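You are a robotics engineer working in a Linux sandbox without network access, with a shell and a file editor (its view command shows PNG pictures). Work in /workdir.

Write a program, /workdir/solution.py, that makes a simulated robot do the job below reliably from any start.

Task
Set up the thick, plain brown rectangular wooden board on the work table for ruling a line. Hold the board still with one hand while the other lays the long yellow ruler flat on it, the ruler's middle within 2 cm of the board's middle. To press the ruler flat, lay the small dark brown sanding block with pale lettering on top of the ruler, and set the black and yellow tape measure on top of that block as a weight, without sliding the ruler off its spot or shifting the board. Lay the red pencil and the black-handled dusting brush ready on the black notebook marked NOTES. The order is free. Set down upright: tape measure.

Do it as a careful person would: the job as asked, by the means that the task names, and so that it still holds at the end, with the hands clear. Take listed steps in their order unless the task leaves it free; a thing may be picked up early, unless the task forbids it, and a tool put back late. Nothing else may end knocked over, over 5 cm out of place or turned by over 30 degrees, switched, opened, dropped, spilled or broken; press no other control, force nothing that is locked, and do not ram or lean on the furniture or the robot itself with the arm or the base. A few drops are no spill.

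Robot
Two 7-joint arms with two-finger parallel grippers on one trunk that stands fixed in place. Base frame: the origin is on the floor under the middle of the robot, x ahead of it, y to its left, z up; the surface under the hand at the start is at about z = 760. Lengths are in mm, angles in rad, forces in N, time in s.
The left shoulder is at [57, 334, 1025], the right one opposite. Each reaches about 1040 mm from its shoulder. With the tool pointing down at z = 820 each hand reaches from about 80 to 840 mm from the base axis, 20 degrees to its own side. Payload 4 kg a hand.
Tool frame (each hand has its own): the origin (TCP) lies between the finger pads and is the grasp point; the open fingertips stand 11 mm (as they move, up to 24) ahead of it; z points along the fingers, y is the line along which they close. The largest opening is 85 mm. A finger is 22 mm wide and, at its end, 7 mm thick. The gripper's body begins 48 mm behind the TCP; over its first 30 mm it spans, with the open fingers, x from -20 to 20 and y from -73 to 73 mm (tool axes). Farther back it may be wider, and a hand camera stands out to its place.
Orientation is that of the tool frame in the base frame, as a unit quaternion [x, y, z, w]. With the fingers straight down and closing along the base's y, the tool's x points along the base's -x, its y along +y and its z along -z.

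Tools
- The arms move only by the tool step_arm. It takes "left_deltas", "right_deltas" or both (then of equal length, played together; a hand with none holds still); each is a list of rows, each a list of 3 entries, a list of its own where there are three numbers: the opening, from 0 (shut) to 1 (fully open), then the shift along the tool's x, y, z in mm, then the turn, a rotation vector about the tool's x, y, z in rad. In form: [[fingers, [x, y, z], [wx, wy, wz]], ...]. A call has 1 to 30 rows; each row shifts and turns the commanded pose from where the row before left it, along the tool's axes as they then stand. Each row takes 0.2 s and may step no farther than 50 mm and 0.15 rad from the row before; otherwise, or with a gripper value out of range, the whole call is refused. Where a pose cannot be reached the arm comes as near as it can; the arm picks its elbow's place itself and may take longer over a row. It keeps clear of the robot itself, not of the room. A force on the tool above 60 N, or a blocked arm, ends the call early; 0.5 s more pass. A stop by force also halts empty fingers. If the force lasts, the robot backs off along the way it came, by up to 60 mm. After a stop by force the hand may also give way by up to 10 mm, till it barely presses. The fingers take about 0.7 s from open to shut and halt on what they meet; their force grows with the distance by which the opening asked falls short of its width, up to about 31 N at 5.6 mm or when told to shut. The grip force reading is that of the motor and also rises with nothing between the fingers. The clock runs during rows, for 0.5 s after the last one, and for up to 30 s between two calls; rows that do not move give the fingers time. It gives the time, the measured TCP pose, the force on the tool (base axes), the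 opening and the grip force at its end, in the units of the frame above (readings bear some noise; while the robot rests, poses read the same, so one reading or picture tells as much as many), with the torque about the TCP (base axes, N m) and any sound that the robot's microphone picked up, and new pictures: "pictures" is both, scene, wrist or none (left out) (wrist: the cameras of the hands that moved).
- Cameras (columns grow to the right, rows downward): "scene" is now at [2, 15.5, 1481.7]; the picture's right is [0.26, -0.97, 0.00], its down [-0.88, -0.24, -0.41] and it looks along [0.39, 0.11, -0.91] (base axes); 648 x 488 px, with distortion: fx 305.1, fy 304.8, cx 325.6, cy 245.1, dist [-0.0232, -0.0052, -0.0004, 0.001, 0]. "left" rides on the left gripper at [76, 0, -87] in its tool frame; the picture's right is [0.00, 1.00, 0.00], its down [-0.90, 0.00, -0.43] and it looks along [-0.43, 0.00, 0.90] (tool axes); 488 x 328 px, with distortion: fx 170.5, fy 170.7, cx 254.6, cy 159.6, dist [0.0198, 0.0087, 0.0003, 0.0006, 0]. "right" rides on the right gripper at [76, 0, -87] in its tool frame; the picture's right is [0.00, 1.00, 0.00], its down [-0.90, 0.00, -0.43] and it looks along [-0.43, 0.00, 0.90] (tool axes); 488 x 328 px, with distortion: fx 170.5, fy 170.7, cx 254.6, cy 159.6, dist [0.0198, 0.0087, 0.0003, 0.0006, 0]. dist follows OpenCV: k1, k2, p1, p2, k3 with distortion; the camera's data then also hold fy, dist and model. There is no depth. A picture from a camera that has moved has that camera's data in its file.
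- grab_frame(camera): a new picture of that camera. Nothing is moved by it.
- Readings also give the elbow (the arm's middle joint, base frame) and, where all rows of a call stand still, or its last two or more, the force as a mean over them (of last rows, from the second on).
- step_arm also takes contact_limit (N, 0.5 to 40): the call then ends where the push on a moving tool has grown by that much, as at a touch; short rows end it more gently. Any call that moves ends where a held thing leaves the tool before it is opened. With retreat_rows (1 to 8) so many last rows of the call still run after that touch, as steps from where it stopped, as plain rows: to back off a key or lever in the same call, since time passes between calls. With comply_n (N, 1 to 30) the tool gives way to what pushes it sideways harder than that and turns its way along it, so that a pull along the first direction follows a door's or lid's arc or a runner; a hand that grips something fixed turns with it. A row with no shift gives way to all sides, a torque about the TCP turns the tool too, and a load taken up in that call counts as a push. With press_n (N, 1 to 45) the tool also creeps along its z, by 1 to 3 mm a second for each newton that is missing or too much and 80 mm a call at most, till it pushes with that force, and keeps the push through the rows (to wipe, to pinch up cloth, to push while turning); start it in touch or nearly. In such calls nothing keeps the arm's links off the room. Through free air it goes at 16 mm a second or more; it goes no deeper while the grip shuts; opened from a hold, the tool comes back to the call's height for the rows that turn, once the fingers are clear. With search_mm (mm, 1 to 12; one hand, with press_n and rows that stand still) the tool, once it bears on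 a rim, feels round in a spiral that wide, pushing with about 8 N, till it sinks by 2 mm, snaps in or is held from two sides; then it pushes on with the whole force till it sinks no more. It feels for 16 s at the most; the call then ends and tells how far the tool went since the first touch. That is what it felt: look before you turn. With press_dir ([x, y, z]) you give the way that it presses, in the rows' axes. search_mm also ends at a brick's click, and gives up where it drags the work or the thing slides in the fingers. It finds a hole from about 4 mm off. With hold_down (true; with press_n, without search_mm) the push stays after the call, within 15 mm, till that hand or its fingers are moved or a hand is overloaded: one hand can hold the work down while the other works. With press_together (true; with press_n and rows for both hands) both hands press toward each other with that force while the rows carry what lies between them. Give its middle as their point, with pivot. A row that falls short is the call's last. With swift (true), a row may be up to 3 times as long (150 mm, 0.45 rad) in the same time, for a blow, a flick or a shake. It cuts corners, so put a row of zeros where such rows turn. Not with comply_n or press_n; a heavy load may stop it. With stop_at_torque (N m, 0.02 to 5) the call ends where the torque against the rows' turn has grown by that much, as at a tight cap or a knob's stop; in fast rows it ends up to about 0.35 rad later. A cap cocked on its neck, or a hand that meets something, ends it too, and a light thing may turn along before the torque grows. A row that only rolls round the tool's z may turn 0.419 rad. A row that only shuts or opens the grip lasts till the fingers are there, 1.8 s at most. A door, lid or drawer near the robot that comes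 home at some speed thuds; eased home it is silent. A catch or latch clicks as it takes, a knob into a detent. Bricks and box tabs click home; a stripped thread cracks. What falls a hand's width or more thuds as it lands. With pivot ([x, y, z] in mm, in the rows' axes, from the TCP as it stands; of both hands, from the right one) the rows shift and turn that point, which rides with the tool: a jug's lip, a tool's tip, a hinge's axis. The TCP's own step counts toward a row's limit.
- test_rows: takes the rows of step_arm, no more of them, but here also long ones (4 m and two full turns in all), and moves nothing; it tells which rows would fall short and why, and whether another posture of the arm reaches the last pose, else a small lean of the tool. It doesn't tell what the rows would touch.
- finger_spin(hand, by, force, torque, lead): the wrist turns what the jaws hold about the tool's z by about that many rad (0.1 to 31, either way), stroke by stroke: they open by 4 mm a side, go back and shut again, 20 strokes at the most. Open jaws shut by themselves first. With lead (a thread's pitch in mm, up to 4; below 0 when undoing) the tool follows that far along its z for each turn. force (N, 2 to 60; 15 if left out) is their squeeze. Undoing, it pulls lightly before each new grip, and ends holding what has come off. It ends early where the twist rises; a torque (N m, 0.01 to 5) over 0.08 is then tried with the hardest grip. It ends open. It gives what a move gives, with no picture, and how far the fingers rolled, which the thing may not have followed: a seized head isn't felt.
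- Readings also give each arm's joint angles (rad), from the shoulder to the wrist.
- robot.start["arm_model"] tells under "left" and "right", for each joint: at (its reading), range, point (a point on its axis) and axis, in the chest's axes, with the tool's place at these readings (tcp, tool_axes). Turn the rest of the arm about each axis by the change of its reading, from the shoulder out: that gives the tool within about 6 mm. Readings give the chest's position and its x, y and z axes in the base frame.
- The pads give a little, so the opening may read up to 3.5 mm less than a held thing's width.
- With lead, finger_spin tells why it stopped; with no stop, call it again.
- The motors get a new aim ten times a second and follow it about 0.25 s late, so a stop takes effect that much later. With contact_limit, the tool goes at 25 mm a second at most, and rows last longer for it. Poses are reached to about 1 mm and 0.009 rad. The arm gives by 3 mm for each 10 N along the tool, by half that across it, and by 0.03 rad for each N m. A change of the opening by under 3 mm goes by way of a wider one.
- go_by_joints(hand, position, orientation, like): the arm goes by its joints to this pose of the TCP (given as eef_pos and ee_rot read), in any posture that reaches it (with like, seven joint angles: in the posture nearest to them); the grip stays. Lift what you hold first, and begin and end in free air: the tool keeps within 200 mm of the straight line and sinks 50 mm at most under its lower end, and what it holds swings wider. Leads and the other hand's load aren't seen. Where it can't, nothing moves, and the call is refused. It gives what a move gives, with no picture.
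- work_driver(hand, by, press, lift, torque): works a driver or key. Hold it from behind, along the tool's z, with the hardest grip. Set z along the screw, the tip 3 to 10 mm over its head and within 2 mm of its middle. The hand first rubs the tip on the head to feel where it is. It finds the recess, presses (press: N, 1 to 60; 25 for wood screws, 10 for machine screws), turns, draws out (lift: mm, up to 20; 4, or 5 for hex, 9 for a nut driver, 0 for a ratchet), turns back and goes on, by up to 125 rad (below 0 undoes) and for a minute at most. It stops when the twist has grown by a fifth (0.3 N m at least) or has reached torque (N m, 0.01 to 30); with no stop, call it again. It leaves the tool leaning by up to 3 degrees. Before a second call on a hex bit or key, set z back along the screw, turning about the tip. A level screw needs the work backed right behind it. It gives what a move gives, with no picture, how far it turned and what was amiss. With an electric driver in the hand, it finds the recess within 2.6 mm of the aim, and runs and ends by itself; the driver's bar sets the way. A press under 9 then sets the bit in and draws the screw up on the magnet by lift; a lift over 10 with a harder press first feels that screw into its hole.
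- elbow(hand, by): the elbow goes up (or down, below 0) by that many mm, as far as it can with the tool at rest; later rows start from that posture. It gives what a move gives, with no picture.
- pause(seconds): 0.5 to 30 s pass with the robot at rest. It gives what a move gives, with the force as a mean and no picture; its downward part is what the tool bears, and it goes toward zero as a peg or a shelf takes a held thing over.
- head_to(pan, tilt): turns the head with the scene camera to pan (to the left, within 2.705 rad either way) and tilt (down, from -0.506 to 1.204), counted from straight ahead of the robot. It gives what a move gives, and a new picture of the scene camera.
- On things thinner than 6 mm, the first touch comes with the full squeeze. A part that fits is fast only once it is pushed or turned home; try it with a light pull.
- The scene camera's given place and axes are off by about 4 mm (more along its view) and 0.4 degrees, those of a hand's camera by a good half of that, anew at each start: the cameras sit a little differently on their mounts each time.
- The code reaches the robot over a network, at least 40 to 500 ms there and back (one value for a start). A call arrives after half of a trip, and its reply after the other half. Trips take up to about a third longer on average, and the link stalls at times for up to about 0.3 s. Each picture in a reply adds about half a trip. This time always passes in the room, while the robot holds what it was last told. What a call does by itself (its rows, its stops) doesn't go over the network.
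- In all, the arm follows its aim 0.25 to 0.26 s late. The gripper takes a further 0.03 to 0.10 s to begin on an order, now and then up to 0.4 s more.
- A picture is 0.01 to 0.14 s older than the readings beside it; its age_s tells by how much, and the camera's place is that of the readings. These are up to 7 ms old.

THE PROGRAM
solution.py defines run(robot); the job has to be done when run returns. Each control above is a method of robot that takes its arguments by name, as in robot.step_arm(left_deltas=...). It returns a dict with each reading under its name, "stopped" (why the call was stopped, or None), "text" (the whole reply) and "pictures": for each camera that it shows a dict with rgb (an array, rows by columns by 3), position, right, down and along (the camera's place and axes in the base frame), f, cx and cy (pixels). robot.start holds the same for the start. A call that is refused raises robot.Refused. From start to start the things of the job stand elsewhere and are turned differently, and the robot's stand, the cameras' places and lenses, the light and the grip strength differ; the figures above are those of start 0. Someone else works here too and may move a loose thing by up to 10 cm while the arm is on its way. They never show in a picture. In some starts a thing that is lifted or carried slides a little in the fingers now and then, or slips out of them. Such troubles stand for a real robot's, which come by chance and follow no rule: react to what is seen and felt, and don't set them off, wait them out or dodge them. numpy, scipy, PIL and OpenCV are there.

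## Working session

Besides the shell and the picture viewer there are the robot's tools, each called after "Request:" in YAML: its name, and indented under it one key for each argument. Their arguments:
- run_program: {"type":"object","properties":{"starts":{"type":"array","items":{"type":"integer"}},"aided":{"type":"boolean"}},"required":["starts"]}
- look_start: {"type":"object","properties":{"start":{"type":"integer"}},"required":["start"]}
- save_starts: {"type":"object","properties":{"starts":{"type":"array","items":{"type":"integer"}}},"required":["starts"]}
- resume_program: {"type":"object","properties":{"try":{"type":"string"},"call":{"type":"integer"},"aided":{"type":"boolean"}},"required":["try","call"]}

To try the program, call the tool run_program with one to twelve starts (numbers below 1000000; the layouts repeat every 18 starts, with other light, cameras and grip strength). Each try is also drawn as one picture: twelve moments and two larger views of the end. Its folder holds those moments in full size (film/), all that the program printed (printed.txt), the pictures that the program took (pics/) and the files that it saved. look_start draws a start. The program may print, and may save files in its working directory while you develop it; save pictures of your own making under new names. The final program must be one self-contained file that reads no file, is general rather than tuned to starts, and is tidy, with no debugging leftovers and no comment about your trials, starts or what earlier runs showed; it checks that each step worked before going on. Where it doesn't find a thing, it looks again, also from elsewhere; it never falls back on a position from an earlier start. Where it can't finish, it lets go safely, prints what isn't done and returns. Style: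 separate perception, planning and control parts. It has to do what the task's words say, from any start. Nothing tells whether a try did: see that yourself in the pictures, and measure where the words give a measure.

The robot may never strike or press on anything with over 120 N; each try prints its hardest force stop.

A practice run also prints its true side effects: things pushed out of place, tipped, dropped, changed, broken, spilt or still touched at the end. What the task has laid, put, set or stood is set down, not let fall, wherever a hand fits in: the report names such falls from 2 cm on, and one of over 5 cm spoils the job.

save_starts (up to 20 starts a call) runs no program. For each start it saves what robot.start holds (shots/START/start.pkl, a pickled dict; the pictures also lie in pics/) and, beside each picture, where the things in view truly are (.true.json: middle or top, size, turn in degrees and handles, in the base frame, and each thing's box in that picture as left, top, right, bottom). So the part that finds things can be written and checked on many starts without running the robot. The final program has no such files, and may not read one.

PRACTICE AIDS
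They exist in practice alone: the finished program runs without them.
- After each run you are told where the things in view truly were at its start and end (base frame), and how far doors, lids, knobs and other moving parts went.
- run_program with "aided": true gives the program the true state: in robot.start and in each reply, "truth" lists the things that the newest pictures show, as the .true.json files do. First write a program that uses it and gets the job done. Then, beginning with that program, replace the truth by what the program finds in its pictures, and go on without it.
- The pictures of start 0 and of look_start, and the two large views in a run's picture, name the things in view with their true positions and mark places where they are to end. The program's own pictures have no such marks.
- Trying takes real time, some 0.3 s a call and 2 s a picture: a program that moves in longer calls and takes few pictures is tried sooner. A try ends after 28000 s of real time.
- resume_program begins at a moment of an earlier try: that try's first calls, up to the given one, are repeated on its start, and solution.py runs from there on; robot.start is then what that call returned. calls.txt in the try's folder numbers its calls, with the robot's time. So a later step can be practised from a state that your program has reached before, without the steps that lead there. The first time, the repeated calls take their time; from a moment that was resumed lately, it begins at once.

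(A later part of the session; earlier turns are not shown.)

Request:
run_program:
  starts: [14]
  aided: true

```text
start 14: the program ran to its end; ended at 211 s after 116 calls; force stops 0; side effects: none; picture: runs/008_start14/film.png
truly, at the start (base frame, mm): ruler middle [430.0, 577.0, 761.0], turned -90.0 degrees; mahogany blank middle [380.0, 80.0, 775.0], turned -90.0 degrees; sanding block middle [835.0, -330.0, 766.0], turned -86.0 degrees; tape measure middle [416.0, 261.0, 793.0], turned -180.0 degrees; pencil middle [267.0, 153.0, 764.0], turned -99.0 degrees; notebook middle [365.0, -170.0, 766.0], turned 39.0 degrees; dusting brush middle [697.0, 107.0, 771.0], turned -15.0 degrees; wrench case lid middle [670.0, 307.0, 765.0], turned to 180.0 degrees (shut 0.0, open 180.0); long hex key middle [685.0, 283.0, 766.0], turned -67.0 degrees; guitar pick middle [669.0, 314.0, 764.0], turned -85.0 degrees; oil spray button middle [711.0, -200.0, 877.0], slid to -0.0 (shut 0.0, open 5.0); microfibre cloth middle [641.0, -144.0, 778.0], its own corners [[571.0, -85.0, 793.0], [587.0, -217.0, 763.0], [729.0, -158.0, 777.0], [692.0, -93.0, 786.0]], 43% lying open; long hex bit middle [725.0, 280.0, 783.0], turned -90.0 degrees; long hex bit middle [733.0, 280.0, 783.0], turned -90.0 degrees; sanitiser lid middle [653.0, 424.0, 781.0], turned to -0.0 degrees (shut 0.0, open 100.0); long hex bit middle [741.0, 280.0, 783.0], turned -90.0 degrees
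truly, at the end (base frame, mm): ruler middle [460.0, 548.0, 761.0], turned -80.0 degrees; mahogany blank middle [380.0, 80.0, 775.0], turned -90.0 degrees; sanding block middle [835.0, -330.0, 766.0], turned -86.0 degrees; tape measure middle [416.0, 261.0, 793.0], turned -180.0 degrees; pencil middle [267.0, 153.0, 764.0], turned -99.0 degrees; notebook middle [365.0, -170.0, 766.0], turned 39.0 degrees; dusting brush middle [697.0, 107.0, 771.0], turned -15.0 degrees; winder chuck middle [654.0, 496.0, 785.0], turned to -0.0 degrees (shut 0.0, open 360.0); grey table runner middle [637.0, 470.0, 761.0], turned -93.0 degrees; sanitiser lid middle [653.0, 424.0, 781.0], turned to -0.0 degrees (shut 0.0, open 100.0); sanitiser box middle [657.0, 424.0, 765.0], turned -90.0 degrees; string winder middle [726.0, 540.0, 784.0], turned 78.0 degrees; winder trigger middle [722.0, 531.0, 783.0], slid to -0.0 (shut 0.0, open 4.0); sanitiser start button middle [682.0, 426.0, 787.0], slid to -0.0 (shut 0.0, open 1.0); bit screwdriver middle [776.0, 626.0, 771.0], turned -66.0 degrees; bench tuner middle [560.0, 925.0, 777.0], turned -82.0 degrees
truly, parts that move: wrench case lid turns from 0 (shut) to 180 (open) degrees: 180 at the start, 180 to 180 on the way, 180 at the end; oil spray button slides from 0 (shut) to 5 (open) mm: -0 at the start, -0 to -0 on the way, -0 at the end; sanitiser lid turns from 0 (shut) to 100 (open) degrees: -0 at the start, -0 to -0 on the way, -0 at the end; sanitiser start button slides from 0 (shut) to 1 (open) mm: -0 at the start, -0 to -0 on the way, -0 at the end; winder chuck turns from 0 (shut) to 360 (open) degrees: -0 at the start, -0 to -0 on the way, -0 at the end; winder trigger slides from 0 (shut) to 4 (open) mm: -0 at the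 start, -0 to -0 on the way, -0 at the end
-2 0 0 touch 0.14 780.5 783.3 w 33.8 19.1 3.3 held 0 [(0.1, 0, -11.5)]
-2 0 0.16 touch 0.34 782.2 784.6 w 34.3 20.0 4.6 held 0 [(0.1, 0, -10.7)]
-2 0 0.32 touch 0.11 782.9 785.3 w 33.9 20.1 3.8 held 0 [(0.0, 1, -19.3)]
-2 0 -0.24 touch 0.2 782.6 785.2 w 34.0 19.3 4.3 held 0 [(0.0, 0, -12.4)]
-2 0 -0.5 touch -0.05 783.1 785.7 w 33.8 19.9 3.8 held 0 [(0.0, 0, -25.4)]
-2 31 0 touch 0.24 780.6 783.2 w 34.1 5.6 3.2 held 0 [(31.0, 0, -14.5)]
-2 31 0.32 touch 0.21 783.0 785.5 w 34.1 5.8 3.7 held 0 [(30.8, 0, -10.7)]
-2 31 -0.24 touch 0.3 782.7 785.2 w 33.9 5.4 5.1 held 0 [(30.9, 1, -15.4)]
-1 0 0 touch 0.34 780.7 783.0 w 34.0 19.5 2.3 held 0 [(0.0, 0, -13.6)]
-1 0 0.16 touch 0.24 782.1 784.7 w 33.9 19.2 2.5 held 0 [(0.1, 0, -24.8)]
-3.5 0 0.16 touch 0.24 782.1 784.6 w 33.7 19.4 7.9 held 0 [(0.2, 0, -12.4)]
-2 0 0.08 touch 0.02 781.2 784.0 w 34.0 19.6 3.2 held 0 [(0.0, 0, -24.9)]
```

```bash
cd /workdir; ls; ls src dev runs; cat src/p1_model.py
```

```text
dev
pics
runs
shots
solution.py
src
start0
view
dev:
base.py
cam.py
mont.py
plantest.py
summ.py

runs:
002_start0
003_start3
004_start0
005_start0
005_start8
006_start0
006_start1
006_start2
006_start4
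007_start13
008_start14

src:
p1_model.py
p3_planning.py
p4_control.py
t5_job.py
x_ruler.py
"""Sets up a board for ruling a line, and lays a pencil and a brush on a notebook.

The parts are: the model of things and robot, perception, planning, control, and the job
that ties them together. Lengths are in mm, angles in rad, places in the base frame.
"""
from dataclasses import dataclass, replace
from itertools import product

import cv2
import numpy as np
from scipy.spatial.transform import Rotation

# ======================================================================================
# Model: the things of the job and the robot's body
# ======================================================================================

TABLE_Z = 760.0
HANDS = ("left", "right")
SIDE = {"left": 1.0, "right": -1.0}
OTHER = {"left": "right", "right": "left"}
FULL_OPENING = 85.0
HAND_LENGTH = 310.0             # from the wrist's centre to the TCP
UP = np.array([0.0, 0.0, 1.0])


@dataclass(frozen=True)
class Thing:
    """A thing of the job, with the size of the box around it."""
    name: str
    length: float
    width: float
    height: float


BOARD = Thing("board", 200, 120, 30)
NOTEBOOK = Thing("notebook", 210, 155, 13)
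RULER = Thing("ruler", 312, 34, 3)
BLOCK = Thing("sanding block", 110, 60, 13)
TAPE = Thing("tape measure", 72, 32, 67)
PENCIL = Thing("pencil", 172, 8, 8)
BRUSH = Thing("dusting brush", 155, 22, 24)
THINGS = (BOARD, NOTEBOOK, RULER, BLOCK, TAPE, PENCIL, BRUSH)


def direction(angle):
    """The level unit vector (or vectors) at this angle from the base's x."""
    return np.stack([np.cos(angle), np.sin(angle)], -1)


def wrap(angle, period=2 * np.pi):
    return (angle + period / 2) % period - period / 2


@dataclass(frozen=True, eq=False)
class Spot:
    """Where a thing lies: its middle, the way of its length, the height of its underside."""
    thing: Thing
    xy: np.ndarray
    yaw: float
    base: float = TABLE_Z

    @property
    def top(self):
        return self.base + self.thing.height

    @property
    def axes(self):
        return direction(np.array([self.yaw, self.yaw + np.pi / 2]))

    def to_base(self, local):
        return self.xy + np.asarray(local, float) @ self.axes

    def to_local(self, xy):
        return (np.asarray(xy, float) - self.xy) @ self.axes.T

    def outline(self, step=None):
        """The corners of the footprint or, with a step, points all round it."""
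        half = np.array([self.thing.length, self.thing.width]) / 2
        corners = half * np.array([[1, 1], [-1, 1], [-1, -1], [1, -1]])
        if step:
            corners = np.vstack([np.linspace(a, b, int(np.linalg.norm(b - a) / step) + 2)
                                 for a, b in zip(corners, np.roll(corners, -1, 0))])
        return self.to_base(corners)

    def level_distance(self, xy):
        """How far points lie outside the footprint (negative inside)."""
        over = np.abs(self.to_local(xy)) - np.array([self.thing.length, self.thing.width]) / 2
        return np.linalg.norm(np.maximum(over, 0), axis=-1) + np.minimum(over.max(-1), 0)

    def distance(self, points):
        """How far points in space lie from the thing, which counts as solid down to the table."""
        level, above = self.level_distance(points[..., :2]), points[..., 2] - self.top
        return (np.hypot(np.maximum(level, 0), np.maximum(above, 0))
                + np.minimum(np.maximum(level, above), 0))

    def shift_from(self, other):
        """The most that a point on the thing's axis lies away from its place at another spot."""
        turn = abs(wrap(self.yaw - other.yaw, np.pi))
        return np.linalg.norm(self.xy - other.xy) + turn * min(self.thing.length / 2, 60)


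# An aim is a pose of a hand: x, y, z of the TCP, heading, tilt, roll. With no tilt and roll
# the fingers point down and the tool's -x points along the heading. A tilt turns the tool
# about the line along which the fingers close; below zero it lifts the camera's side.

def tool_axes(aim):
    """The tool's rotation matrix at an aim, or the matrices at an array of aims."""
    aim = np.asarray(aim, float)
    angles = (aim[..., [3, 5, 4]] * [1, 1, -1]).reshape(-1, 3)
    matrices = Rotation.from_euler("ZXY", angles).as_matrix() * [-1, 1, -1]
    return matrices.reshape(aim.shape[:-1] + (3, 3))


def shifted(aim, shift):
    return np.asarray(aim, float) + np.concatenate([shift, np.zeros(3)])


def tip_length(opening):
    """How far the fingertips stand ahead of the TCP at an opening."""
    return np.interp(opening, [0, 12, 25, 38, 51, 68, 85], [24.2, 24.3, 24, 22.9, 20.6, 16.6, 10.9])


def hand_spheres(opening):
    """The hand as spheres (x, y, z, radius) in the tool frame; the first twelve are the pads."""
    tip, half = tip_length(opening), opening / 2
    pairs = list(product((-1, 1), repeat=2))
    spheres = [(7 * i, j * (half + r), tip - back, r)
               for back, r in ((4, 4), (17, 5), (30, 6)) for i, j in pairs]
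    spheres += [(7 * i, j * (half + 16), tip - 46, 14) for i, j in pairs]
    spheres += [(5 * i, j * (half / 2 + 40), -72, 15) for i, j in pairs]
    spheres += [(0, 0, -68, 24), (0, 0, -112, 40), (0, 0, -160, 41),         # palm
                (82, 0, -98, 23), (-45, 0, -100, 22),                        # camera, back box
                (60, -25, -152, 26), (60, 25, -152, 26),                     # sensor bar
                (0, 0, -210, 44), (0, 0, -260, 48), (0, 0, -HAND_LENGTH, 55)]
    return np.array(spheres, float)


def place_spheres(aim, spheres):
    """The centres of tool-frame spheres in the base frame, at an aim or an array of aims."""
    aim = np.asarray(aim, float)
    return aim[..., None, :3] + spheres[:, :3] @ np.swapaxes(tool_axes(aim), -1, -2)


class Arm:
    """What one arm can reach, judged by the wrist's place relative to the shoulder."""
    NEAREST, FARTHEST = 256.0, 721.0
    TWIST_LIMIT = 2.55          # of the last joint, with room for the elbow's own choice

    def __init__(self, hand, start):
        self.hand, self.side = hand, SIDE[hand]
        points = np.array(start["arm_model"][hand]["point"], float)
        chest, axes = np.array(start["chest position"]), np.array(start["chest axes"])
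        self.shoulder = chest + np.array([*points[0, :2], points[1, 2]]) @ axes

    def to_wrist(self, aim):
        aim = np.asarray(aim, float)
        return aim[..., :3] - HAND_LENGTH * tool_axes(aim)[..., 2] - self.shoulder

    def azimuth(self, aim):
        wrist = self.to_wrist(aim)
        return np.arctan2(wrist[..., 1], wrist[..., 0])

    def twist(self, aim):
        """About the angle of the last joint at an aim, with the elbow up."""
        return wrap(np.pi - self.side * (np.asarray(aim)[..., 3] - self.azimuth(aim)))

    def unwound(self, aim, twist=0.0):
        """The same pose, with the full turns in its heading that put the last joint near twist."""
        aim = np.array(aim, float)
        wanted = self.azimuth(aim) + self.side * (np.pi - twist)
        aim[..., 3] = wanted + wrap(aim[..., 3] - wanted)
        return aim

    def within_reach(self, aim):
        """The aim, moved level toward or away from the shoulder if it is out of reach."""
        wrist = self.to_wrist(aim)
        radius = np.linalg.norm(wrist[:2])
        least = np.sqrt(max(self.NEAREST ** 2 - wrist[2] ** 2, 150.0 ** 2))
        most = np.sqrt(self.FARTHEST ** 2 - wrist[2] ** 2)
        return shifted(aim, [*(wrist[:2] * (np.clip(radius, least, most) / radius - 1)), 0])

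    def strain(self, aim):
        """A cost for being near the arm's limits; infinite beyond them."""
        stretch, twist = np.linalg.norm(self.to_wrist(aim), axis=-1), np.abs(self.twist(aim))
        room = np.minimum(stretch - self.NEAREST, self.FARTHEST - stretch)
        cost = np.maximum(0, 1 - room / 25) * 0.4 + 0.1 * twist + np.maximum(0, twist - 1.9)
        return np.where((room < 0) | (twist > self.TWIST_LIMIT), np.inf, cost)
```

```bash
cd /workdir; cat src/p3_planning.py
```

```text
# ======================================================================================
# Planning: grasps, places, the hold on the board, and paths
# ======================================================================================

TRAVEL_HEIGHT = 150.0           # above the table; clears the tallest things on it
COLUMN = Thing("arm's column", 110, 110, 400)
PAD_HALF_WIDTH = 11.0


@dataclass(frozen=True)
class Style:
    """How a thing may be gripped."""
    width: float                # between the pads, when held
    opening: float              # on the way down
    tips: float                 # height of the fingertips above its underside
    pinch: float                # height at which the pads meet it
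    offsets: tuple              # places along its length
    most_tilt: float
    round: bool = False         # may be gripped at any angle about its length


STYLES = {
    RULER: Style(34, 52, 0.1, 2, (0, -25, 25, -50, 50), 0.65),
    BLOCK: Style(60, 79, 1.5, 7, (0, -15, 15, -30, 30), 0.9),
    TAPE: Style(32, 58, 20, 34, (0,), 0.9),
    PENCIL: Style(8, 26, 0.4, 4, (0, -20, 20, -40, 40, -60, 60), 0.8),
    BRUSH: Style(20, 40, 2.0, 12, (0, -15, 15, -30, 30, -45, 45), 0.95, round=True),
}


@dataclass(frozen=True)
class Grasp:
    """How a hand holds a thing: its turn against the thing's length, its lean, its offset."""
    hand: str
    thing: Thing
    turn: float
    tilt: float
    roll: float
    along: float
    across: float = 0.0

    def aim(self, spot):
        """The hand's aim while the held thing is at this spot."""
        style = STYLES[self.thing]
        aim = np.array([0, 0, 0, spot.yaw + self.turn, self.tilt, self.roll])
        x, _, z = tool_axes(aim).T
        aim[2] = spot.base + style.tips + self.tip_depth(style.width)
        ahead = (aim[2] - spot.base - style.pinch) / -z[2]
        ahead = min(ahead, tip_length(style.width) - 2)
        aside = (spot.base + style.pinch - aim[2] - ahead * z[2]) / x[2] if abs(x[2]) > 0.05 else 0
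        pinch = ahead * z + np.clip(aside, -8, 8) * x
        aim[:2] = spot.to_base([self.along, self.across]) - pinch[:2]
        return aim

    def tip_depth(self, opening):
        """How far the fingers' lowest corner is below the TCP at an opening."""
        x, y, z = np.abs(tool_axes([0, 0, 0, 0, self.tilt, self.roll])[2])
        return tip_length(opening) * z + PAD_HALF_WIDTH * x + (opening / 2 + 7) * y

    def spot(self, aim):
        """Where the held thing is while the hand is at this aim."""
        at_origin = Spot(self.thing, np.zeros(2), aim[3] - self.turn, 0.0)
        shift = aim[:3] - self.aim(at_origin)[:3]
        return replace(at_origin, xy=shift[:2], base=shift[2])


class Planner:
    """Chooses grasps and places by cost: little lean, far from limits, clear of other things."""

    def __init__(self, arms, spots):
        self.arms, self.spots = arms, spots
        self.columns = [Spot(COLUMN, arm.shoulder[:2], 0.0) for arm in arms.values()]

    def obstacles(self, *leave_out):
        return self.columns + [s for t, s in self.spots.items() if t not in leave_out]

    def aim_costs(self, hand, aims, opening, obstacles):
        """The cost of each aim: the arm's strain, and the hand's nearness to things."""
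        aims = np.asarray(aims, float)
        costs = self.arms[hand].strain(aims)
        able = np.isfinite(costs)
        if able.any():
            spheres = hand_spheres(opening)
            centres = place_spheres(aims[able], spheres)
            gaps = np.min([spot.distance(centres) for spot in obstacles], 0) - spheres[:, 3]
            body_height = (centres[:, 12:, 2] - spheres[12:, 3]).min(1) - TABLE_Z
            costs[able] += (np.maximum(0, 10 - gaps.min(1)) ** 2 / 25
                            + np.maximum(0, 28 - body_height) ** 2 / 100)
        return costs

    def grasp_options(self, spot, hands=HANDS):
        """The feasible grasps of a thing with their costs, cheapest first."""
        style, options = STYLES[spot.thing], []
        tilts = [t for t in np.arange(-12, 7) * 0.08 if abs(t) <= style.most_tilt]
        rolls = (0, -0.15, 0.15, -0.3, 0.3) if style.round else (0,)
        for hand in hands:
            grasps = [Grasp(hand, spot.thing, *values)
                      for values in product((0, np.pi), tilts, rolls, style.offsets)]
            costs = self.aim_costs(hand, [g.aim(spot) for g in grasps], style.opening,
                                   self.obstacles(spot.thing))
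            options += [(cost + 1.5 * abs(g.tilt) + 5 * abs(g.roll) + abs(g.along) / 40, g)
                        for cost, g in zip(costs, grasps) if np.isfinite(cost)]
        return sorted(options, key=lambda option: option[0])

    def place_options(self, grasp, targets):
        """The feasible ones of the (cost, spot) targets for a held thing, cheapest first."""
        below = [t for t, s in self.spots.items() if s.top <= targets[0][1].base + 1]
        costs = self.aim_costs(grasp.hand, [grasp.aim(spot) for _, spot in targets],
                               STYLES[grasp.thing].opening, self.obstacles(grasp.thing, *below))
        options = [(cost + extra, spot) for cost, (extra, spot) in zip(costs, targets)
                   if np.isfinite(cost)]
        return sorted(options, key=lambda option: option[0])

    def transfers(self, spot, targets, hands=HANDS, count=6):
        """The best (cost, grasp, target) for taking a thing to one of the targets."""
        best = []
        for pick_cost, grasp in self.grasp_options(spot, hands):
            if len(best) >= count and pick_cost > best[count - 1][0]:
                break
            for place_cost, target in self.place_options(grasp, targets)[:1]:
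                best.append((pick_cost + place_cost, grasp, target))
                best.sort(key=lambda option: option[0])
        return best[:count]

    def crowding(self, spot, room, *leave_out):
        """A cost for a thing lying nearer than room to others that stand higher than its base."""
        outline = spot.outline(step=10)
        gaps = [other.level_distance(outline).min() for other in self.obstacles(spot.thing, *leave_out)
                if other.top > spot.base + 1]
        gap = min(gaps, default=np.inf)
        return 3 * max(0, 1 - gap / room) ** 2 + (50 if gap < 6 else 0)

    def notebook_targets(self, thing):
        """Spots on the notebook that leave room for a second thing beside this one."""
        notebook, targets = self.spots[NOTEBOOK], []
        for turn, across in product(np.arange(24) * np.pi / 12, (-45, -27, 0, 27, 45)):
            yaw = notebook.yaw + turn
            spot = Spot(thing, notebook.xy + across * direction(yaw + np.pi / 2), yaw, notebook.top)
            overhang = max(0, notebook.level_distance(spot.outline()).max() + 8)
            cost = (overhang / 6 + abs(wrap(turn, np.pi)) / 2 + abs(abs(across) - 27) / 25
                    + self.crowding(spot, 35))
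            targets.append((cost, spot))
        return targets

    def ruler_targets(self):
        """Spots on the board's middle, lengthwise if the ends stay clear of other things."""
        board, targets = self.spots[BOARD], []
        for turn in np.arange(36) * np.pi / 18:
            spot = Spot(RULER, board.xy, board.yaw + turn, board.top)
            targets.append((1.5 * abs(wrap(turn, np.pi)) + self.crowding(spot, 60, BLOCK), spot))
        return targets

    def stack_targets(self, thing, xy, below):
        """Spots at a point on top of another thing, best in line with it."""
        return [(1.5 * abs(wrap(turn, np.pi)), Spot(thing, xy, below.yaw + turn, below.top))
                for turn in np.arange(24) * np.pi / 12]

    def hold_options(self, grasp, target, table):
        """The (cost, aim) at which the free hand can press on the board while the ruler is laid."""
        board, hand = self.spots[BOARD], OTHER[grasp.hand]
        points = board.to_base(list(product((-80, -55, -28, 0, 28, 55, 80), (-43, -22, 0, 22, 43))))
        points = points[(target.level_distance(points) > 22) & table.contains(points, 20)]
        leans = [(0, 0)] + [pair for a in (-0.6, -0.45, -0.3, 0.3, 0.45, 0.6)
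                            for pair in ((a, 0), (0, a))]
        aims = np.array([[*xy, board.top, heading, *lean] for xy, heading, lean
                         in product(points, np.arange(12) * np.pi / 6, leans)]).reshape(-1, 6)
        if not len(aims):
            return []
        axes = tool_axes(aims)
        aims[:, :3] -= tip_length(0) * axes[:, :, 2]
        aims[:, 2] += PAD_HALF_WIDTH * np.abs(axes[:, 2, 0]) + 7 * np.abs(axes[:, 2, 1])
        ruler_path = replace(target, base=target.base + TRAVEL_HEIGHT)
        costs = self.aim_costs(hand, aims, 0, self.obstacles(BOARD, RULER) + [ruler_path])
        aims, costs = aims[costs < 6], costs[costs < 6]
        own, laying = hand_spheres(0)[8:], hand_spheres(STYLES[RULER].opening)[8:]
        centres, gaps = place_spheres(aims, own), np.full(len(aims), np.inf)
        for height in (0, 50, 100, TRAVEL_HEIGHT):
            others = place_spheres(shifted(grasp.aim(target), height * UP), laying)
            between = np.linalg.norm(centres[:, :, None] - others, axis=-1)
            gaps = np.minimum(gaps, (between - own[:, 3:] - laying[:, 3]).min((1, 2), initial=np.inf))
        crossed = self.arms[hand].side * (aims[:, 1] - HAND_LENGTH * tool_axes(aims)[:, 1, 2] - target.xy[1])
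        costs += (np.maximum(0, 55 - gaps) ** 2 / 300 + np.abs(aims[:, 4]) + 1.3 * np.abs(aims[:, 5])
                  + np.maximum(0, 60 - crossed) / 50)
        order = [i for i in np.argsort(costs) if gaps[i] > 15]
        return [(costs[i], aims[i]) for i in order[:20]]

    def overlook(self, hand, aim, base, aside=0.0):
        """An aim above another from which the hand's camera sees that place and its surroundings."""
        x, _, z = tool_axes(aim).T
        level = np.array([*x[:2], 0]) / np.linalg.norm(x[:2])
        rise = max(TABLE_Z + TRAVEL_HEIGHT - base, 110)
        return self.arms[hand].within_reach(shifted(aim, z * rise / z[2] - aside * level))

    def rest_aim(self, hand):
        """Where a hand waits, clear of the work and of the head's view of it."""
        arm = self.arms[hand]
        azimuth = arm.side * 1.0
        return arm.unwound([*(arm.shoulder[:2] + 330 * direction(azimuth)), TABLE_Z + 290,
                            azimuth + np.pi, 0, 0])

    def route(self, hand, start, goal, height, swing=0.0):
        """Waypoints from one aim to another: up to a height, across and down, all within reach.

        The hand turns only up there, and at least swing away from the arms' columns."""
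        arm = self.arms[hand]
        goal = arm.unwound(goal)

        def free(aim):
            for column in self.columns:
                away = aim[:2] - column.xy
                gap = np.linalg.norm(away)
                aim = shifted(aim, [*(away * max(0, swing - gap) / gap), 0])
            return aim

        ends = [shifted(aim, max(0, height - aim[2]) * UP) for aim in (start, goal)]
        turns = abs(goal[3] - start[3]) > 0.3
        across = [free(aim) if turns else aim for aim in np.linspace(*ends, 9)]
        waypoints = [start]
        for aim in [ends[0], *across, ends[1]]:
            waypoints.append(arm.within_reach(aim))
        return waypoints[1:] + [goal]
```

```bash
cd /workdir; cat src/p4_control.py; cat src/t5_job.py; cat src/x_ruler.py
```

```text
# ======================================================================================
# Control: moving the hands, feeling for contact, taking pictures
# ======================================================================================

FAST, CAREFUL = (46.0, 0.14), (30.0, 0.09)       # the most a row shifts and turns
MOST_ROWS = 30


class Rig:
    """The robot's controls, with the latest readings and what each hand was last told."""

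    def __init__(self, robot):
        self.robot, self.reading = robot, robot.start
        self.arms = {hand: Arm(hand, robot.start) for hand in HANDS}
        self.aims = {hand: self.measured(hand) for hand in HANDS}
        self.openings = {hand: FULL_OPENING for hand in HANDS}

    def call(self, control, **arguments):
        reply = getattr(self.robot, control)(**arguments)
        self.reading = {**self.reading, **reply}
        return reply

    def measured(self, hand):
        axes = Rotation.from_quat(self.reading[f"{hand}_ee_rot"]).as_matrix()
        heading, roll, tilt = Rotation.from_matrix(axes * [-1, 1, -1]).as_euler("ZXY")
        aim = [*self.reading[f"{hand}_eef_pos"], heading, -tilt, roll]
        return self.arms[hand].unwound(aim, self.reading[f"{hand}_joint angles"][6])

    def width(self, hand):
        return self.reading[f"{hand}_width"]

    def rows(self, hand, aims):
        """The rows that take the commanded pose through these aims."""
        aims = np.array([self.aims[hand], *aims])
        axes = tool_axes(aims)
        grip = float(np.clip(self.openings[hand] / FULL_OPENING, 0, 1))
        return [[grip, (axes[i].T @ (aims[i + 1, :3] - aims[i, :3])).tolist(),
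                 Rotation.from_matrix(axes[i].T @ axes[i + 1]).as_rotvec().tolist()]
                for i in range(len(aims) - 1)]

    def steps(self, hand, waypoints, pace):
        """Aims along the waypoints, one for each row, that start and end gently."""
        points = np.array([self.aims[hand], *waypoints])
        legs = np.diff(points, axis=0)
        lengths = np.maximum(np.linalg.norm(legs[:, :3], axis=1) / pace[0],
                             np.abs(legs[:, 3:]).sum(1) / pace[1])
        marks = np.concatenate([[0], np.cumsum(lengths + 1e-9)])
        speeds = np.ones(int(np.ceil(marks[-1])) + (marks[-1] > 1))
        speeds[[0, -1]] = 0.5 if len(speeds) > 1 else 1
        at = np.cumsum(speeds) / speeds.sum() * marks[-1]
        return list(np.stack([np.interp(at, marks, column) for column in points.T], 1))

    def can_follow(self, hand, waypoints):
        """Whether the arm gets through these waypoints from where it is."""
        aims = self.steps(hand, waypoints, FAST)
        aims = aims[::-1][::len(aims) // MOST_ROWS + 1][::-1]
        try:
            reply = self.robot.test_rows(**{f"{hand}_deltas": self.rows(hand, aims)})
        except self.robot.Refused:
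            return False
        return f"{hand} hand would fall short" not in reply

    def play(self, hand, aims, **options):
        """Plays one row for each aim. Tells whether the hand got to the last one."""
        for first in range(0, len(aims), MOST_ROWS):
            part = aims[first:first + MOST_ROWS]
            reply = self.call("step_arm", **{f"{hand}_deltas": self.rows(hand, part)}, **options)
            self.aims[hand] = np.array(part[-1])
            measured = self.measured(hand)
            turn = Rotation.from_matrix(tool_axes(measured).T @ tool_axes(part[-1])).magnitude()
            if reply["stopped"] or np.linalg.norm(measured[:3] - part[-1][:3]) > 7 or turn > 0.04:
                self.aims[hand] = measured
                return False
        return True

    def follow(self, hand, waypoints, pace=FAST, **options):
        return self.play(hand, self.steps(hand, waypoints, pace), **options)

    def trimmed(self, hand, aim):
        """The aim to command so that the hand, as it now deviates, gets to this one."""
        aim = self.arms[hand].unwound(aim, self.reading[f"{hand}_joint angles"][6])
        return aim + np.clip(self.aims[hand] - self.measured(hand), [-3] * 3 + [-0.02] * 3, [3] * 3 + [0.02] * 3)

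    def feel_down(self, hand, aim, margin=6.0):
        """Goes to an aim and on below it until the hand touches.

        Gives how far above the aim the touch came, or None if there was none."""
        near = shifted(aim, margin * UP)
        if self.follow(hand, [near], (5.0, 0.03), contact_limit=5):
            near = self.trimmed(hand, near)
            creep = [shifted(near, -depth * UP) for depth in np.arange(0, 2 * margin + 6)]
            if self.play(hand, creep, contact_limit=3):
                return None
        return self.measured(hand)[2] - aim[2]

    def set_fingers(self, hand, opening):
        self.openings[hand] = opening
        self.play(hand, [self.aims[hand]])
        return self.width(hand)

    def press_down(self, hand, force):
        """Presses straight down and keeps pressing. Gives the force that the hand bears."""
        down = tool_axes(self.aims[hand]).T @ -UP
        self.call("step_arm", **{f"{hand}_deltas": self.rows(hand, [self.aims[hand]] * 8)},
                  press_n=force, press_dir=down.tolist(), hold_down=True)
        self.aims[hand] = self.measured(hand)
        return self.bearing(hand)

    def bearing(self, hand):
        return self.call("pause", seconds=0.5)[f"{hand}_mean force"][2]

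    def picture(self, camera):
        return self.call("grab_frame", camera=camera)["pictures"][camera]

    def turn_head(self, pan, tilt):
        return self.call("head_to", pan=pan, tilt=tilt)["pictures"]["scene"]

import pickle, time
np.set_printoptions(suppress=True,linewidth=200)
NAMES={'mahogany blank':BOARD,'notebook':NOTEBOOK,'ruler':RULER,'sanding block':BLOCK,'tape measure':TAPE,'pencil':PENCIL,'dusting brush':BRUSH}
def truth_spots(truth):
    out={}
    for t in truth:
        if t['name'] in NAMES:
            th=NAMES[t['name']]
            yaw=np.radians(t['yaw'])+(np.pi/2 if th in (BLOCK,NOTEBOOK) else 0)
            out[th]=Spot(th,np.array(t['centre'][:2]),yaw,t['foot_top_z'][0] if t['foot_top_z'][0]>762 else 760.)
    return out
class Table:
    def contains(self,p,m): return p[:,0]>200+m
class Job:
    def __init__(s,robot):
        s.rig=Rig(robot); s.spots={}; s.pl=Planner(s.rig.arms,s.spots); s.log=[]; s.held={}
        s.log.append(('start',None,robot.start,None))
    def say(s,*a): print(f"[{s.rig.reading['clock']:.1f}]",*a,flush=True)
    def look(s,cam,tag,thing,head=None):
        pic=s.rig.turn_head(*head) if head else s.rig.picture(cam)
        r=dict(s.rig.reading); r['pictures']={cam:pic}
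        s.log.append((tag,thing and thing.name,r,{h:(g.thing.name,g.spot(s.rig.measured(h)).__dict__|{'thing':None}) for h,g in s.held.items()}))
        for th,sp in truth_spots(r['truth']).items():
            old=s.spots.get(th)
            if old is not None and th not in [g.thing for g in s.held.values()] and sp.shift_from(old)>5: s.say('   MOVED',th.name,old.xy.round(),sp.xy.round(),round(np.degrees(wrap(sp.yaw-old.yaw))),'at',tag,thing and thing.name)
            s.spots[th]=sp
        for h,g in s.held.items():
            for t in r['truth']:
                if NAMES.get(t['name'])==g.thing:
                    e=g.spot(s.rig.measured(h)); s.say('   inhand',t['name'],e.to_local(t['centre'][:2]).round(1),round(t['centre'][2]-e.base-g.thing.height/2,1),'tilt',t['tilt'],'w',s.rig.width(h))
    def go(s,hand,goal,pace=FAST,swing=0,height=TABLE_Z+TRAVEL_HEIGHT+24):
        way=s.pl.route(hand,s.rig.aims[hand],goal,height,swing)
        can=s.rig.can_follow(hand,way)
        ok=s.rig.follow(hand,way,pace)
        if not (ok and can): s.say('GO',hand,can,ok,np.round(goal,2),s.rig.reading['stopped'],s.rig.reading[hand+'_joint angles'],s.rig.measured(hand).round(2))
        return ok
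    def rest(s,hand):
        if np.abs(s.rig.aims[hand]-s.pl.rest_aim(hand)).max()>1:
            s.rig.openings[hand]=85; s.go(hand,s.pl.rest_aim(hand))
    def pick(s,thing,targets):
        rig=s.rig; style=STYLES[thing]
        for attempt in range(5):
            spot=s.spots[thing]; t0=time.process_time()
            opts=s.pl.transfers(spot,targets())
            cost,g,target=opts[0]; hand=g.hand
            s.say('pick',thing.name,round(cost,2),hand,np.round([g.turn,g.tilt,g.roll,g.along],2),'plan s',round(time.process_time()-t0,1))
            s.rest(OTHER[hand])
            rig.openings[hand]=85
            aim=rig.arms[hand].unwound(g.aim(spot))
            if not s.go(hand,s.pl.overlook(hand,aim,spot.base)): continue
            s.look(hand,'hover',thing)
            if s.spots[thing].shift_from(spot)>8: continue
            low=rig.arms[hand].within_reach(shifted(aim,(thing.height-style.tips+28)*UP))
            rig.openings[hand]=style.opening
            rig.follow(hand,[low]); s.look(hand,'low',thing)
            if s.spots[thing].shift_from(spot)>8: continue
            rise=g.tip_depth(style.width)-g.tip_depth(style.opening)
            if thing is TAPE:
                ok=rig.follow(hand,[aim],(5,0.03),contact_limit=5)
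            else:
                t=rig.feel_down(hand,shifted(aim,-(style.tips+rise)*UP))
                s.say('touch',t,(rig.measured(hand)-aim).round(3),rig.reading[hand+'_joint angles'])
                rig.play(hand,[shifted(rig.aims[hand],(style.tips+rise)*UP)])
            w=rig.set_fingers(hand,0)
            s.say('width',w,(rig.measured(hand)-aim).round(3),rig.reading[hand+'_contact_force'],rig.reading[hand+'_grasp_force'])
            s.held[hand]=g
            s.look(hand,'grip',thing)
            ok=rig.follow(hand,[shifted(aim,10*UP),low,s.pl.overlook(hand,aim,spot.base)],CAREFUL)
            s.say('lifted',ok,rig.width(hand),rig.reading['stopped'])
            s.look(hand,'lift',thing)
            if not s.lost(g,False): return g
    def lost(s,g,hold):
        rig=s.rig; hand=g.hand; why=rig.reading['stopped']; z=rig.measured(hand)[2]; r=rig.call('pause',seconds=0.5)
        if rig.width(hand)>STYLES[g.thing].width-5: return False
        s.say('LOST',why,z,r.get('sound')); del s.held[hand]; rig.set_fingers(hand,85); s.look('scene','lost',g.thing); s.look(hand,'lost',g.thing)
        if hold: rig.follow(OTHER[hand],[shifted(rig.aims[OTHER[hand]],60*UP)])
        return True
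    def put(s,g,targets,hold=False):
        rig=s.rig; hand=g.hand; style=STYLES[g.thing]; other=OTHER[hand]
        if hold:
            best=None
            for c,t in s.pl.place_options(g,targets())[:8]:
                for hc,ha in s.pl.hold_options(g,t,Table())[:1]:
                    if best is None or c+hc<best[0]: best=(c+hc,t,ha)
            _,t,ha=best; ha=rig.arms[other].unwound(ha)
            s.say('hold',round(_,2),ha.round(2),'ruler turn',np.degrees(wrap(t.yaw-s.spots[BOARD].yaw)).round())
            s.go(other,s.pl.overlook(other,ha,790)); s.look(other,'holdlook',BOARD)
            rig.openings[other]=0
            rig.follow(other,[rig.arms[other].within_reach(shifted(ha,30*UP))])
            s.say('hold touch',rig.feel_down(other,ha)); s.say('press',rig.press_down(other,10))
            targets=lambda:[(0,t)]
        for attempt in range(4):
            cost,target=s.pl.place_options(g,targets())[0]
            aim=rig.arms[hand].unwound(g.aim(target))
            s.say('put',g.thing.name,round(cost,2),aim.round(2))
            over=s.pl.overlook(hand,aim,target.base,aside=45) if not hold else rig.arms[hand].within_reach(shifted(aim,120*UP))
            ok=s.go(hand,over,CAREFUL,swing=g.thing.length/2+100)
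            if s.lost(g,hold): return False
            if not ok: continue
            s.look(hand,'over',g.thing)
            if hold: s.look('scene','over',g.thing); s.look(other,'over',g.thing)
            if s.pl.place_options(g,targets())[0][1].shift_from(target)<6: break
        rig.follow(hand,[rig.arms[hand].within_reach(shifted(aim,40*UP)),shifted(aim,22*UP)],CAREFUL); s.look(hand,'near',g.thing)
        if s.lost(g,hold): return False
        t=rig.feel_down(hand,aim)
        if s.lost(g,hold): return False
        s.say('down',t,rig.reading['stopped'][:60] if rig.reading['stopped'] else None,(rig.measured(hand)-aim).round(3),rig.reading[hand+'_joint angles'])
        rig.set_fingers(hand,min(style.opening,style.width+16)); del s.held[hand]
        s.spots[g.thing]=target
        rig.follow(hand,[shifted(aim,10*UP),rig.arms[hand].within_reach(shifted(aim,(g.thing.height-style.tips+28)*UP))],CAREFUL)
        rig.openings[hand]=85
        rig.follow(hand,[s.pl.overlook(hand,aim,target.base) if not hold else rig.arms[hand].within_reach(shifted(aim,130*UP))]); s.look(hand,'placed',g.thing)
        s.say('placed err',target.to_local(s.spots[g.thing].xy).round(1),s.spots[g.thing].base-target.base)
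        if hold:
            s.say('still',rig.bearing(other)); s.rest(hand)
            rig.follow(other,[shifted(rig.aims[other],30*UP)],CAREFUL)
        return True
    def do(s):
        for h in HANDS: s.rest(h)
        s.look('scene','survey',None,head=(0.15,0.95))
        pl=s.pl; sp=s.spots
        for thing,targets in ((PENCIL,lambda:pl.notebook_targets(PENCIL)),(BRUSH,lambda:pl.notebook_targets(BRUSH)),(RULER,pl.ruler_targets),
                (BLOCK,lambda:pl.stack_targets(BLOCK,sp[RULER].xy,sp[RULER])),(TAPE,lambda:pl.stack_targets(TAPE,sp[BLOCK].xy,sp[BLOCK]))):
            for k in range(8):
                g=s.pick(thing,targets)
                if g and s.put(g,targets,thing is RULER): break
        for h in HANDS: s.rest(h)
        s.look('scene','final',None)
def run(robot):
    job=Job(robot)
    try: job.do()
    finally: pickle.dump(job.log,open('log.pkl','wb'))

def run(robot):
    job=Job(robot); s=job; rig=s.rig; hand='left'
    s.rest('right'); s.look('scene','survey',None,head=(0.15,0.95))
    def ruler():
        return [t for t in rig.reading['truth'] if t['name']=='ruler'][0]
    first=True
    home=s.spots[RULER]
    for tips,ask,tilt,op in [(-2,0,0,52),(-2,0,0.16,52),(-2,0,0.32,52),(-2,0,-0.24,52),(-2,0,-0.5,52),(-2,31,0,52),(-2,31,0.32,52),(-2,31,-0.24,52),(-1,0,0,52),(-1,0,0.16,52),(-3.5,0,0.16,52),(-2,0,0.08,52)]:
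        spot=truth_spots(rig.reading['truth'])[RULER]
        g=Grasp(hand,RULER,0 if np.sin(spot.yaw)<0 else np.pi,tilt,0,0); aim=rig.arms[hand].unwound(g.aim(spot))
        rig.openings[hand]=op
        if first:
            s.go(hand,shifted(aim,40*UP))
        rig.follow(hand,[shifted(aim,14*UP)])
        rise=g.tip_depth(34)-g.tip_depth(op)
        t=rig.feel_down(hand,shifted(aim,-(0.1+rise)*UP),margin=2)
        z0=rig.measured(hand)[2]
        rig.play(hand,[shifted(rig.aims[hand],(tips+rise)*UP)])
        w=rig.set_fingers(hand,ask); z1=rig.measured(hand)[2]; f=rig.reading[hand+'_contact_force']; gf=rig.reading[hand+'_grasp_force']
        if first: rig.picture(hand); first=False
        a=shifted(rig.arms[hand].unwound(g.aim(home)),10*UP); n=0; ws=[]
        ok=rig.follow(hand,[shifted(aim,10*UP),a],CAREFUL)
        while ok and n<3:
            b=a+[40,-40,0,0.25,0,0]; c=a+[20,40,25,-0.25,0,0]
            ok=rig.follow(hand,[b,c,a,b,c,a,b,c,a,b,c,a,b,a],FAST) and rig.width(hand)>30; n+=ok; ws.append((rig.width(hand),ruler()['tilt'],float(round(ruler()['centre'][2]-g.spot(rig.measured(hand)).base-2,1))))
        print(tips,ask,tilt,'touch',round(t,2),z0,z1,'w',w,gf,f[2],'held',n,ws)
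        if ok: rig.feel_down(hand,shifted(a,-10*UP),margin=2)
        rig.set_fingers(hand,44); rig.follow(hand,[shifted(rig.aims[hand],12*UP)])
```

```bash
cd /workdir; cat runs/007_start13/printed.txt | cut -c1-260; echo; cat runs/008_start14/printed.txt | cut -c1-260; sed -n 1,40p runs/008_start14/calls.txt | cut -c1-220; ls runs/008_start14 runs/008_start14/film
```

```text
0.1 0 touch 0.06 781.9 786.8 w 0.0 22.4 6.9 held 0 []
0.7 0 touch 0.26 782.1 786.6 w 0.0 22.1 4.5 held 0 []
1.3 0 touch 0.16 782.0 786.6 w 0.0 22.0 5.7 held 0 []
-1.5 0 touch 0.36 782.2 783.3 w 34.1 31.2 3.6 held 4 [(34.1, 0, np.float64(-21.9)), (34.1, 0, np.float64(-21.8)), (34.1, 0, np.float64(-22.1)), (34.1, 0, np.float64(-21.7))]
0.1 31.5 touch 0.36 782.2 783.4 w 34.2 9.4 0.5 held 4 [(34.2, 0, np.float64(-22.3)), (34.2, 0, np.float64(-22.0)), (34.2, 1, np.float64(-22.2)), (34.2, 0, np.float64(-21.8))]
0.7 31.5 touch 0.36 782.2 785.6 w 31.9 0.3 3.5 held 4 [(31.9, 0, np.float64(-32.7)), (31.9, 0, np.float64(-31.7)), (31.9, 0, np.float64(-31.2)), (31.9, 0, np.float64(-30.2))]
1.3 31.5 touch 0.06 781.9 785.9 w 31.7 0.2 2.9 held 4 [(31.7, 0, np.float64(-32.1)), (31.7, 0, np.float64(-32.0)), (31.7, 0, np.float64(-31.6)), (31.7, 0, np.float64(-30.7))]
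-1.5 31.5 touch 0.26 782.1 783.4 w 34.3 12.5 5.5 held 4 [(34.3, 0, np.float64(-22.3)), (34.3, 0, np.float64(-22.2)), (34.3, 0, np.float64(-21.5)), (34.3, 1, np.float64(-21.7))]
-3 0 touch -0.04 781.8 783.2 w 33.9 31.4 7.3 held 4 [(33.9, 0, np.float64(-21.9)), (33.9, 0, np.float64(-21.8)), (33.9, 0, np.float64(-22.4)), (33.9, 0, np.float64(-21.4))]
0.1 0 touch 0.26 782.1 783.9 w 33.9 31.1 -0.8 held 2 [(33.9, 1, np.float64(-22.3)), (33.9, 1, np.float64(-22.1)), (0.1, 0, np.float64(-31.5))]

-2 0 0 touch 0.14 780.5 783.3 w 33.8 19.1 3.3 held 0 [(0.1, 0, -11.5)]
-2 0 0.16 touch 0.34 782.2 784.6 w 34.3 20.0 4.6 held 0 [(0.1, 0, -10.7)]
-2 0 0.32 touch 0.11 782.9 785.3 w 33.9 20.1 3.8 held 0 [(0.0, 1, -19.3)]
-2 0 -0.24 touch 0.2 782.6 785.2 w 34.0 19.3 4.3 held 0 [(0.0, 0, -12.4)]
-2 0 -0.5 touch -0.05 783.1 785.7 w 33.8 19.9 3.8 held 0 [(0.0, 0, -25.4)]
-2 31 0 touch 0.24 780.6 783.2 w 34.1 5.6 3.2 held 0 [(31.0, 0, -14.5)]
-2 31 0.32 touch 0.21 783.0 785.5 w 34.1 5.8 3.7 held 0 [(30.8, 0, -10.7)]
-2 31 -0.24 touch 0.3 782.7 785.2 w 33.9 5.4 5.1 held 0 [(30.9, 1, -15.4)]
-1 0 0 touch 0.34 780.7 783.0 w 34.0 19.5 2.3 held 0 [(0.0, 0, -13.6)]
-1 0 0.16 touch 0.24 782.1 784.7 w 33.9 19.2 2.5 held 0 [(0.1, 0, -24.8)]
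-3.5 0 0.16 touch 0.24 782.1 784.6 w 33.7 19.4 7.9 held 0 [(0.2, 0, -12.4)]
-2 0 0.08 touch 0.02 781.2 784.0 w 34.0 19.6 3.2 held 0 [(0.0, 0, -24.9)]
1 0.3 s test_rows
2 7.1 s step_arm
3 8.1 s step_arm
4 9.5 s head_to
5 10.0 s test_rows
6 16.9 s step_arm
7 19.3 s step_arm
8 20.3 s step_arm
9 21.9 s step_arm
10 23.7 s step_arm
11 24.7 s step_arm
12 26.3 s step_arm
13 26.6 s grab_frame
14 27.8 s step_arm
15 30.6 s step_arm
16 32.0 s step_arm
17 33.0 s step_arm
18 34.4 s step_arm
19 36.0 s step_arm
20 38.1 s step_arm
21 39.1 s step_arm
22 40.5 s step_arm
23 41.9 s step_arm
24 47.8 s step_arm
25 49.2 s step_arm
26 50.2 s step_arm
27 51.7 s step_arm
28 53.2 s step_arm
29 55.2 s step_arm
30 56.1 s step_arm
31 58.0 s step_arm
32 59.5 s step_arm
33 63.4 s step_arm
34 64.8 s step_arm
35 65.8 s step_arm
36 68.2 s step_arm
37 69.8 s step_arm
38 71.6 s step_arm
39 72.6 s step_arm
40 74.5 s step_arm
runs/008_start14:
calls.txt
film
film.png
pics
printed.txt
solution.py

runs/008_start14/film:
00_0s.png
01_17s.png
02_28s.png
03_48s.png
04_65s.png
05_79s.png
06_96s.png
07_110s.png
08_136s.png
09_162s.png
10_182s.png
11_211s.png
```

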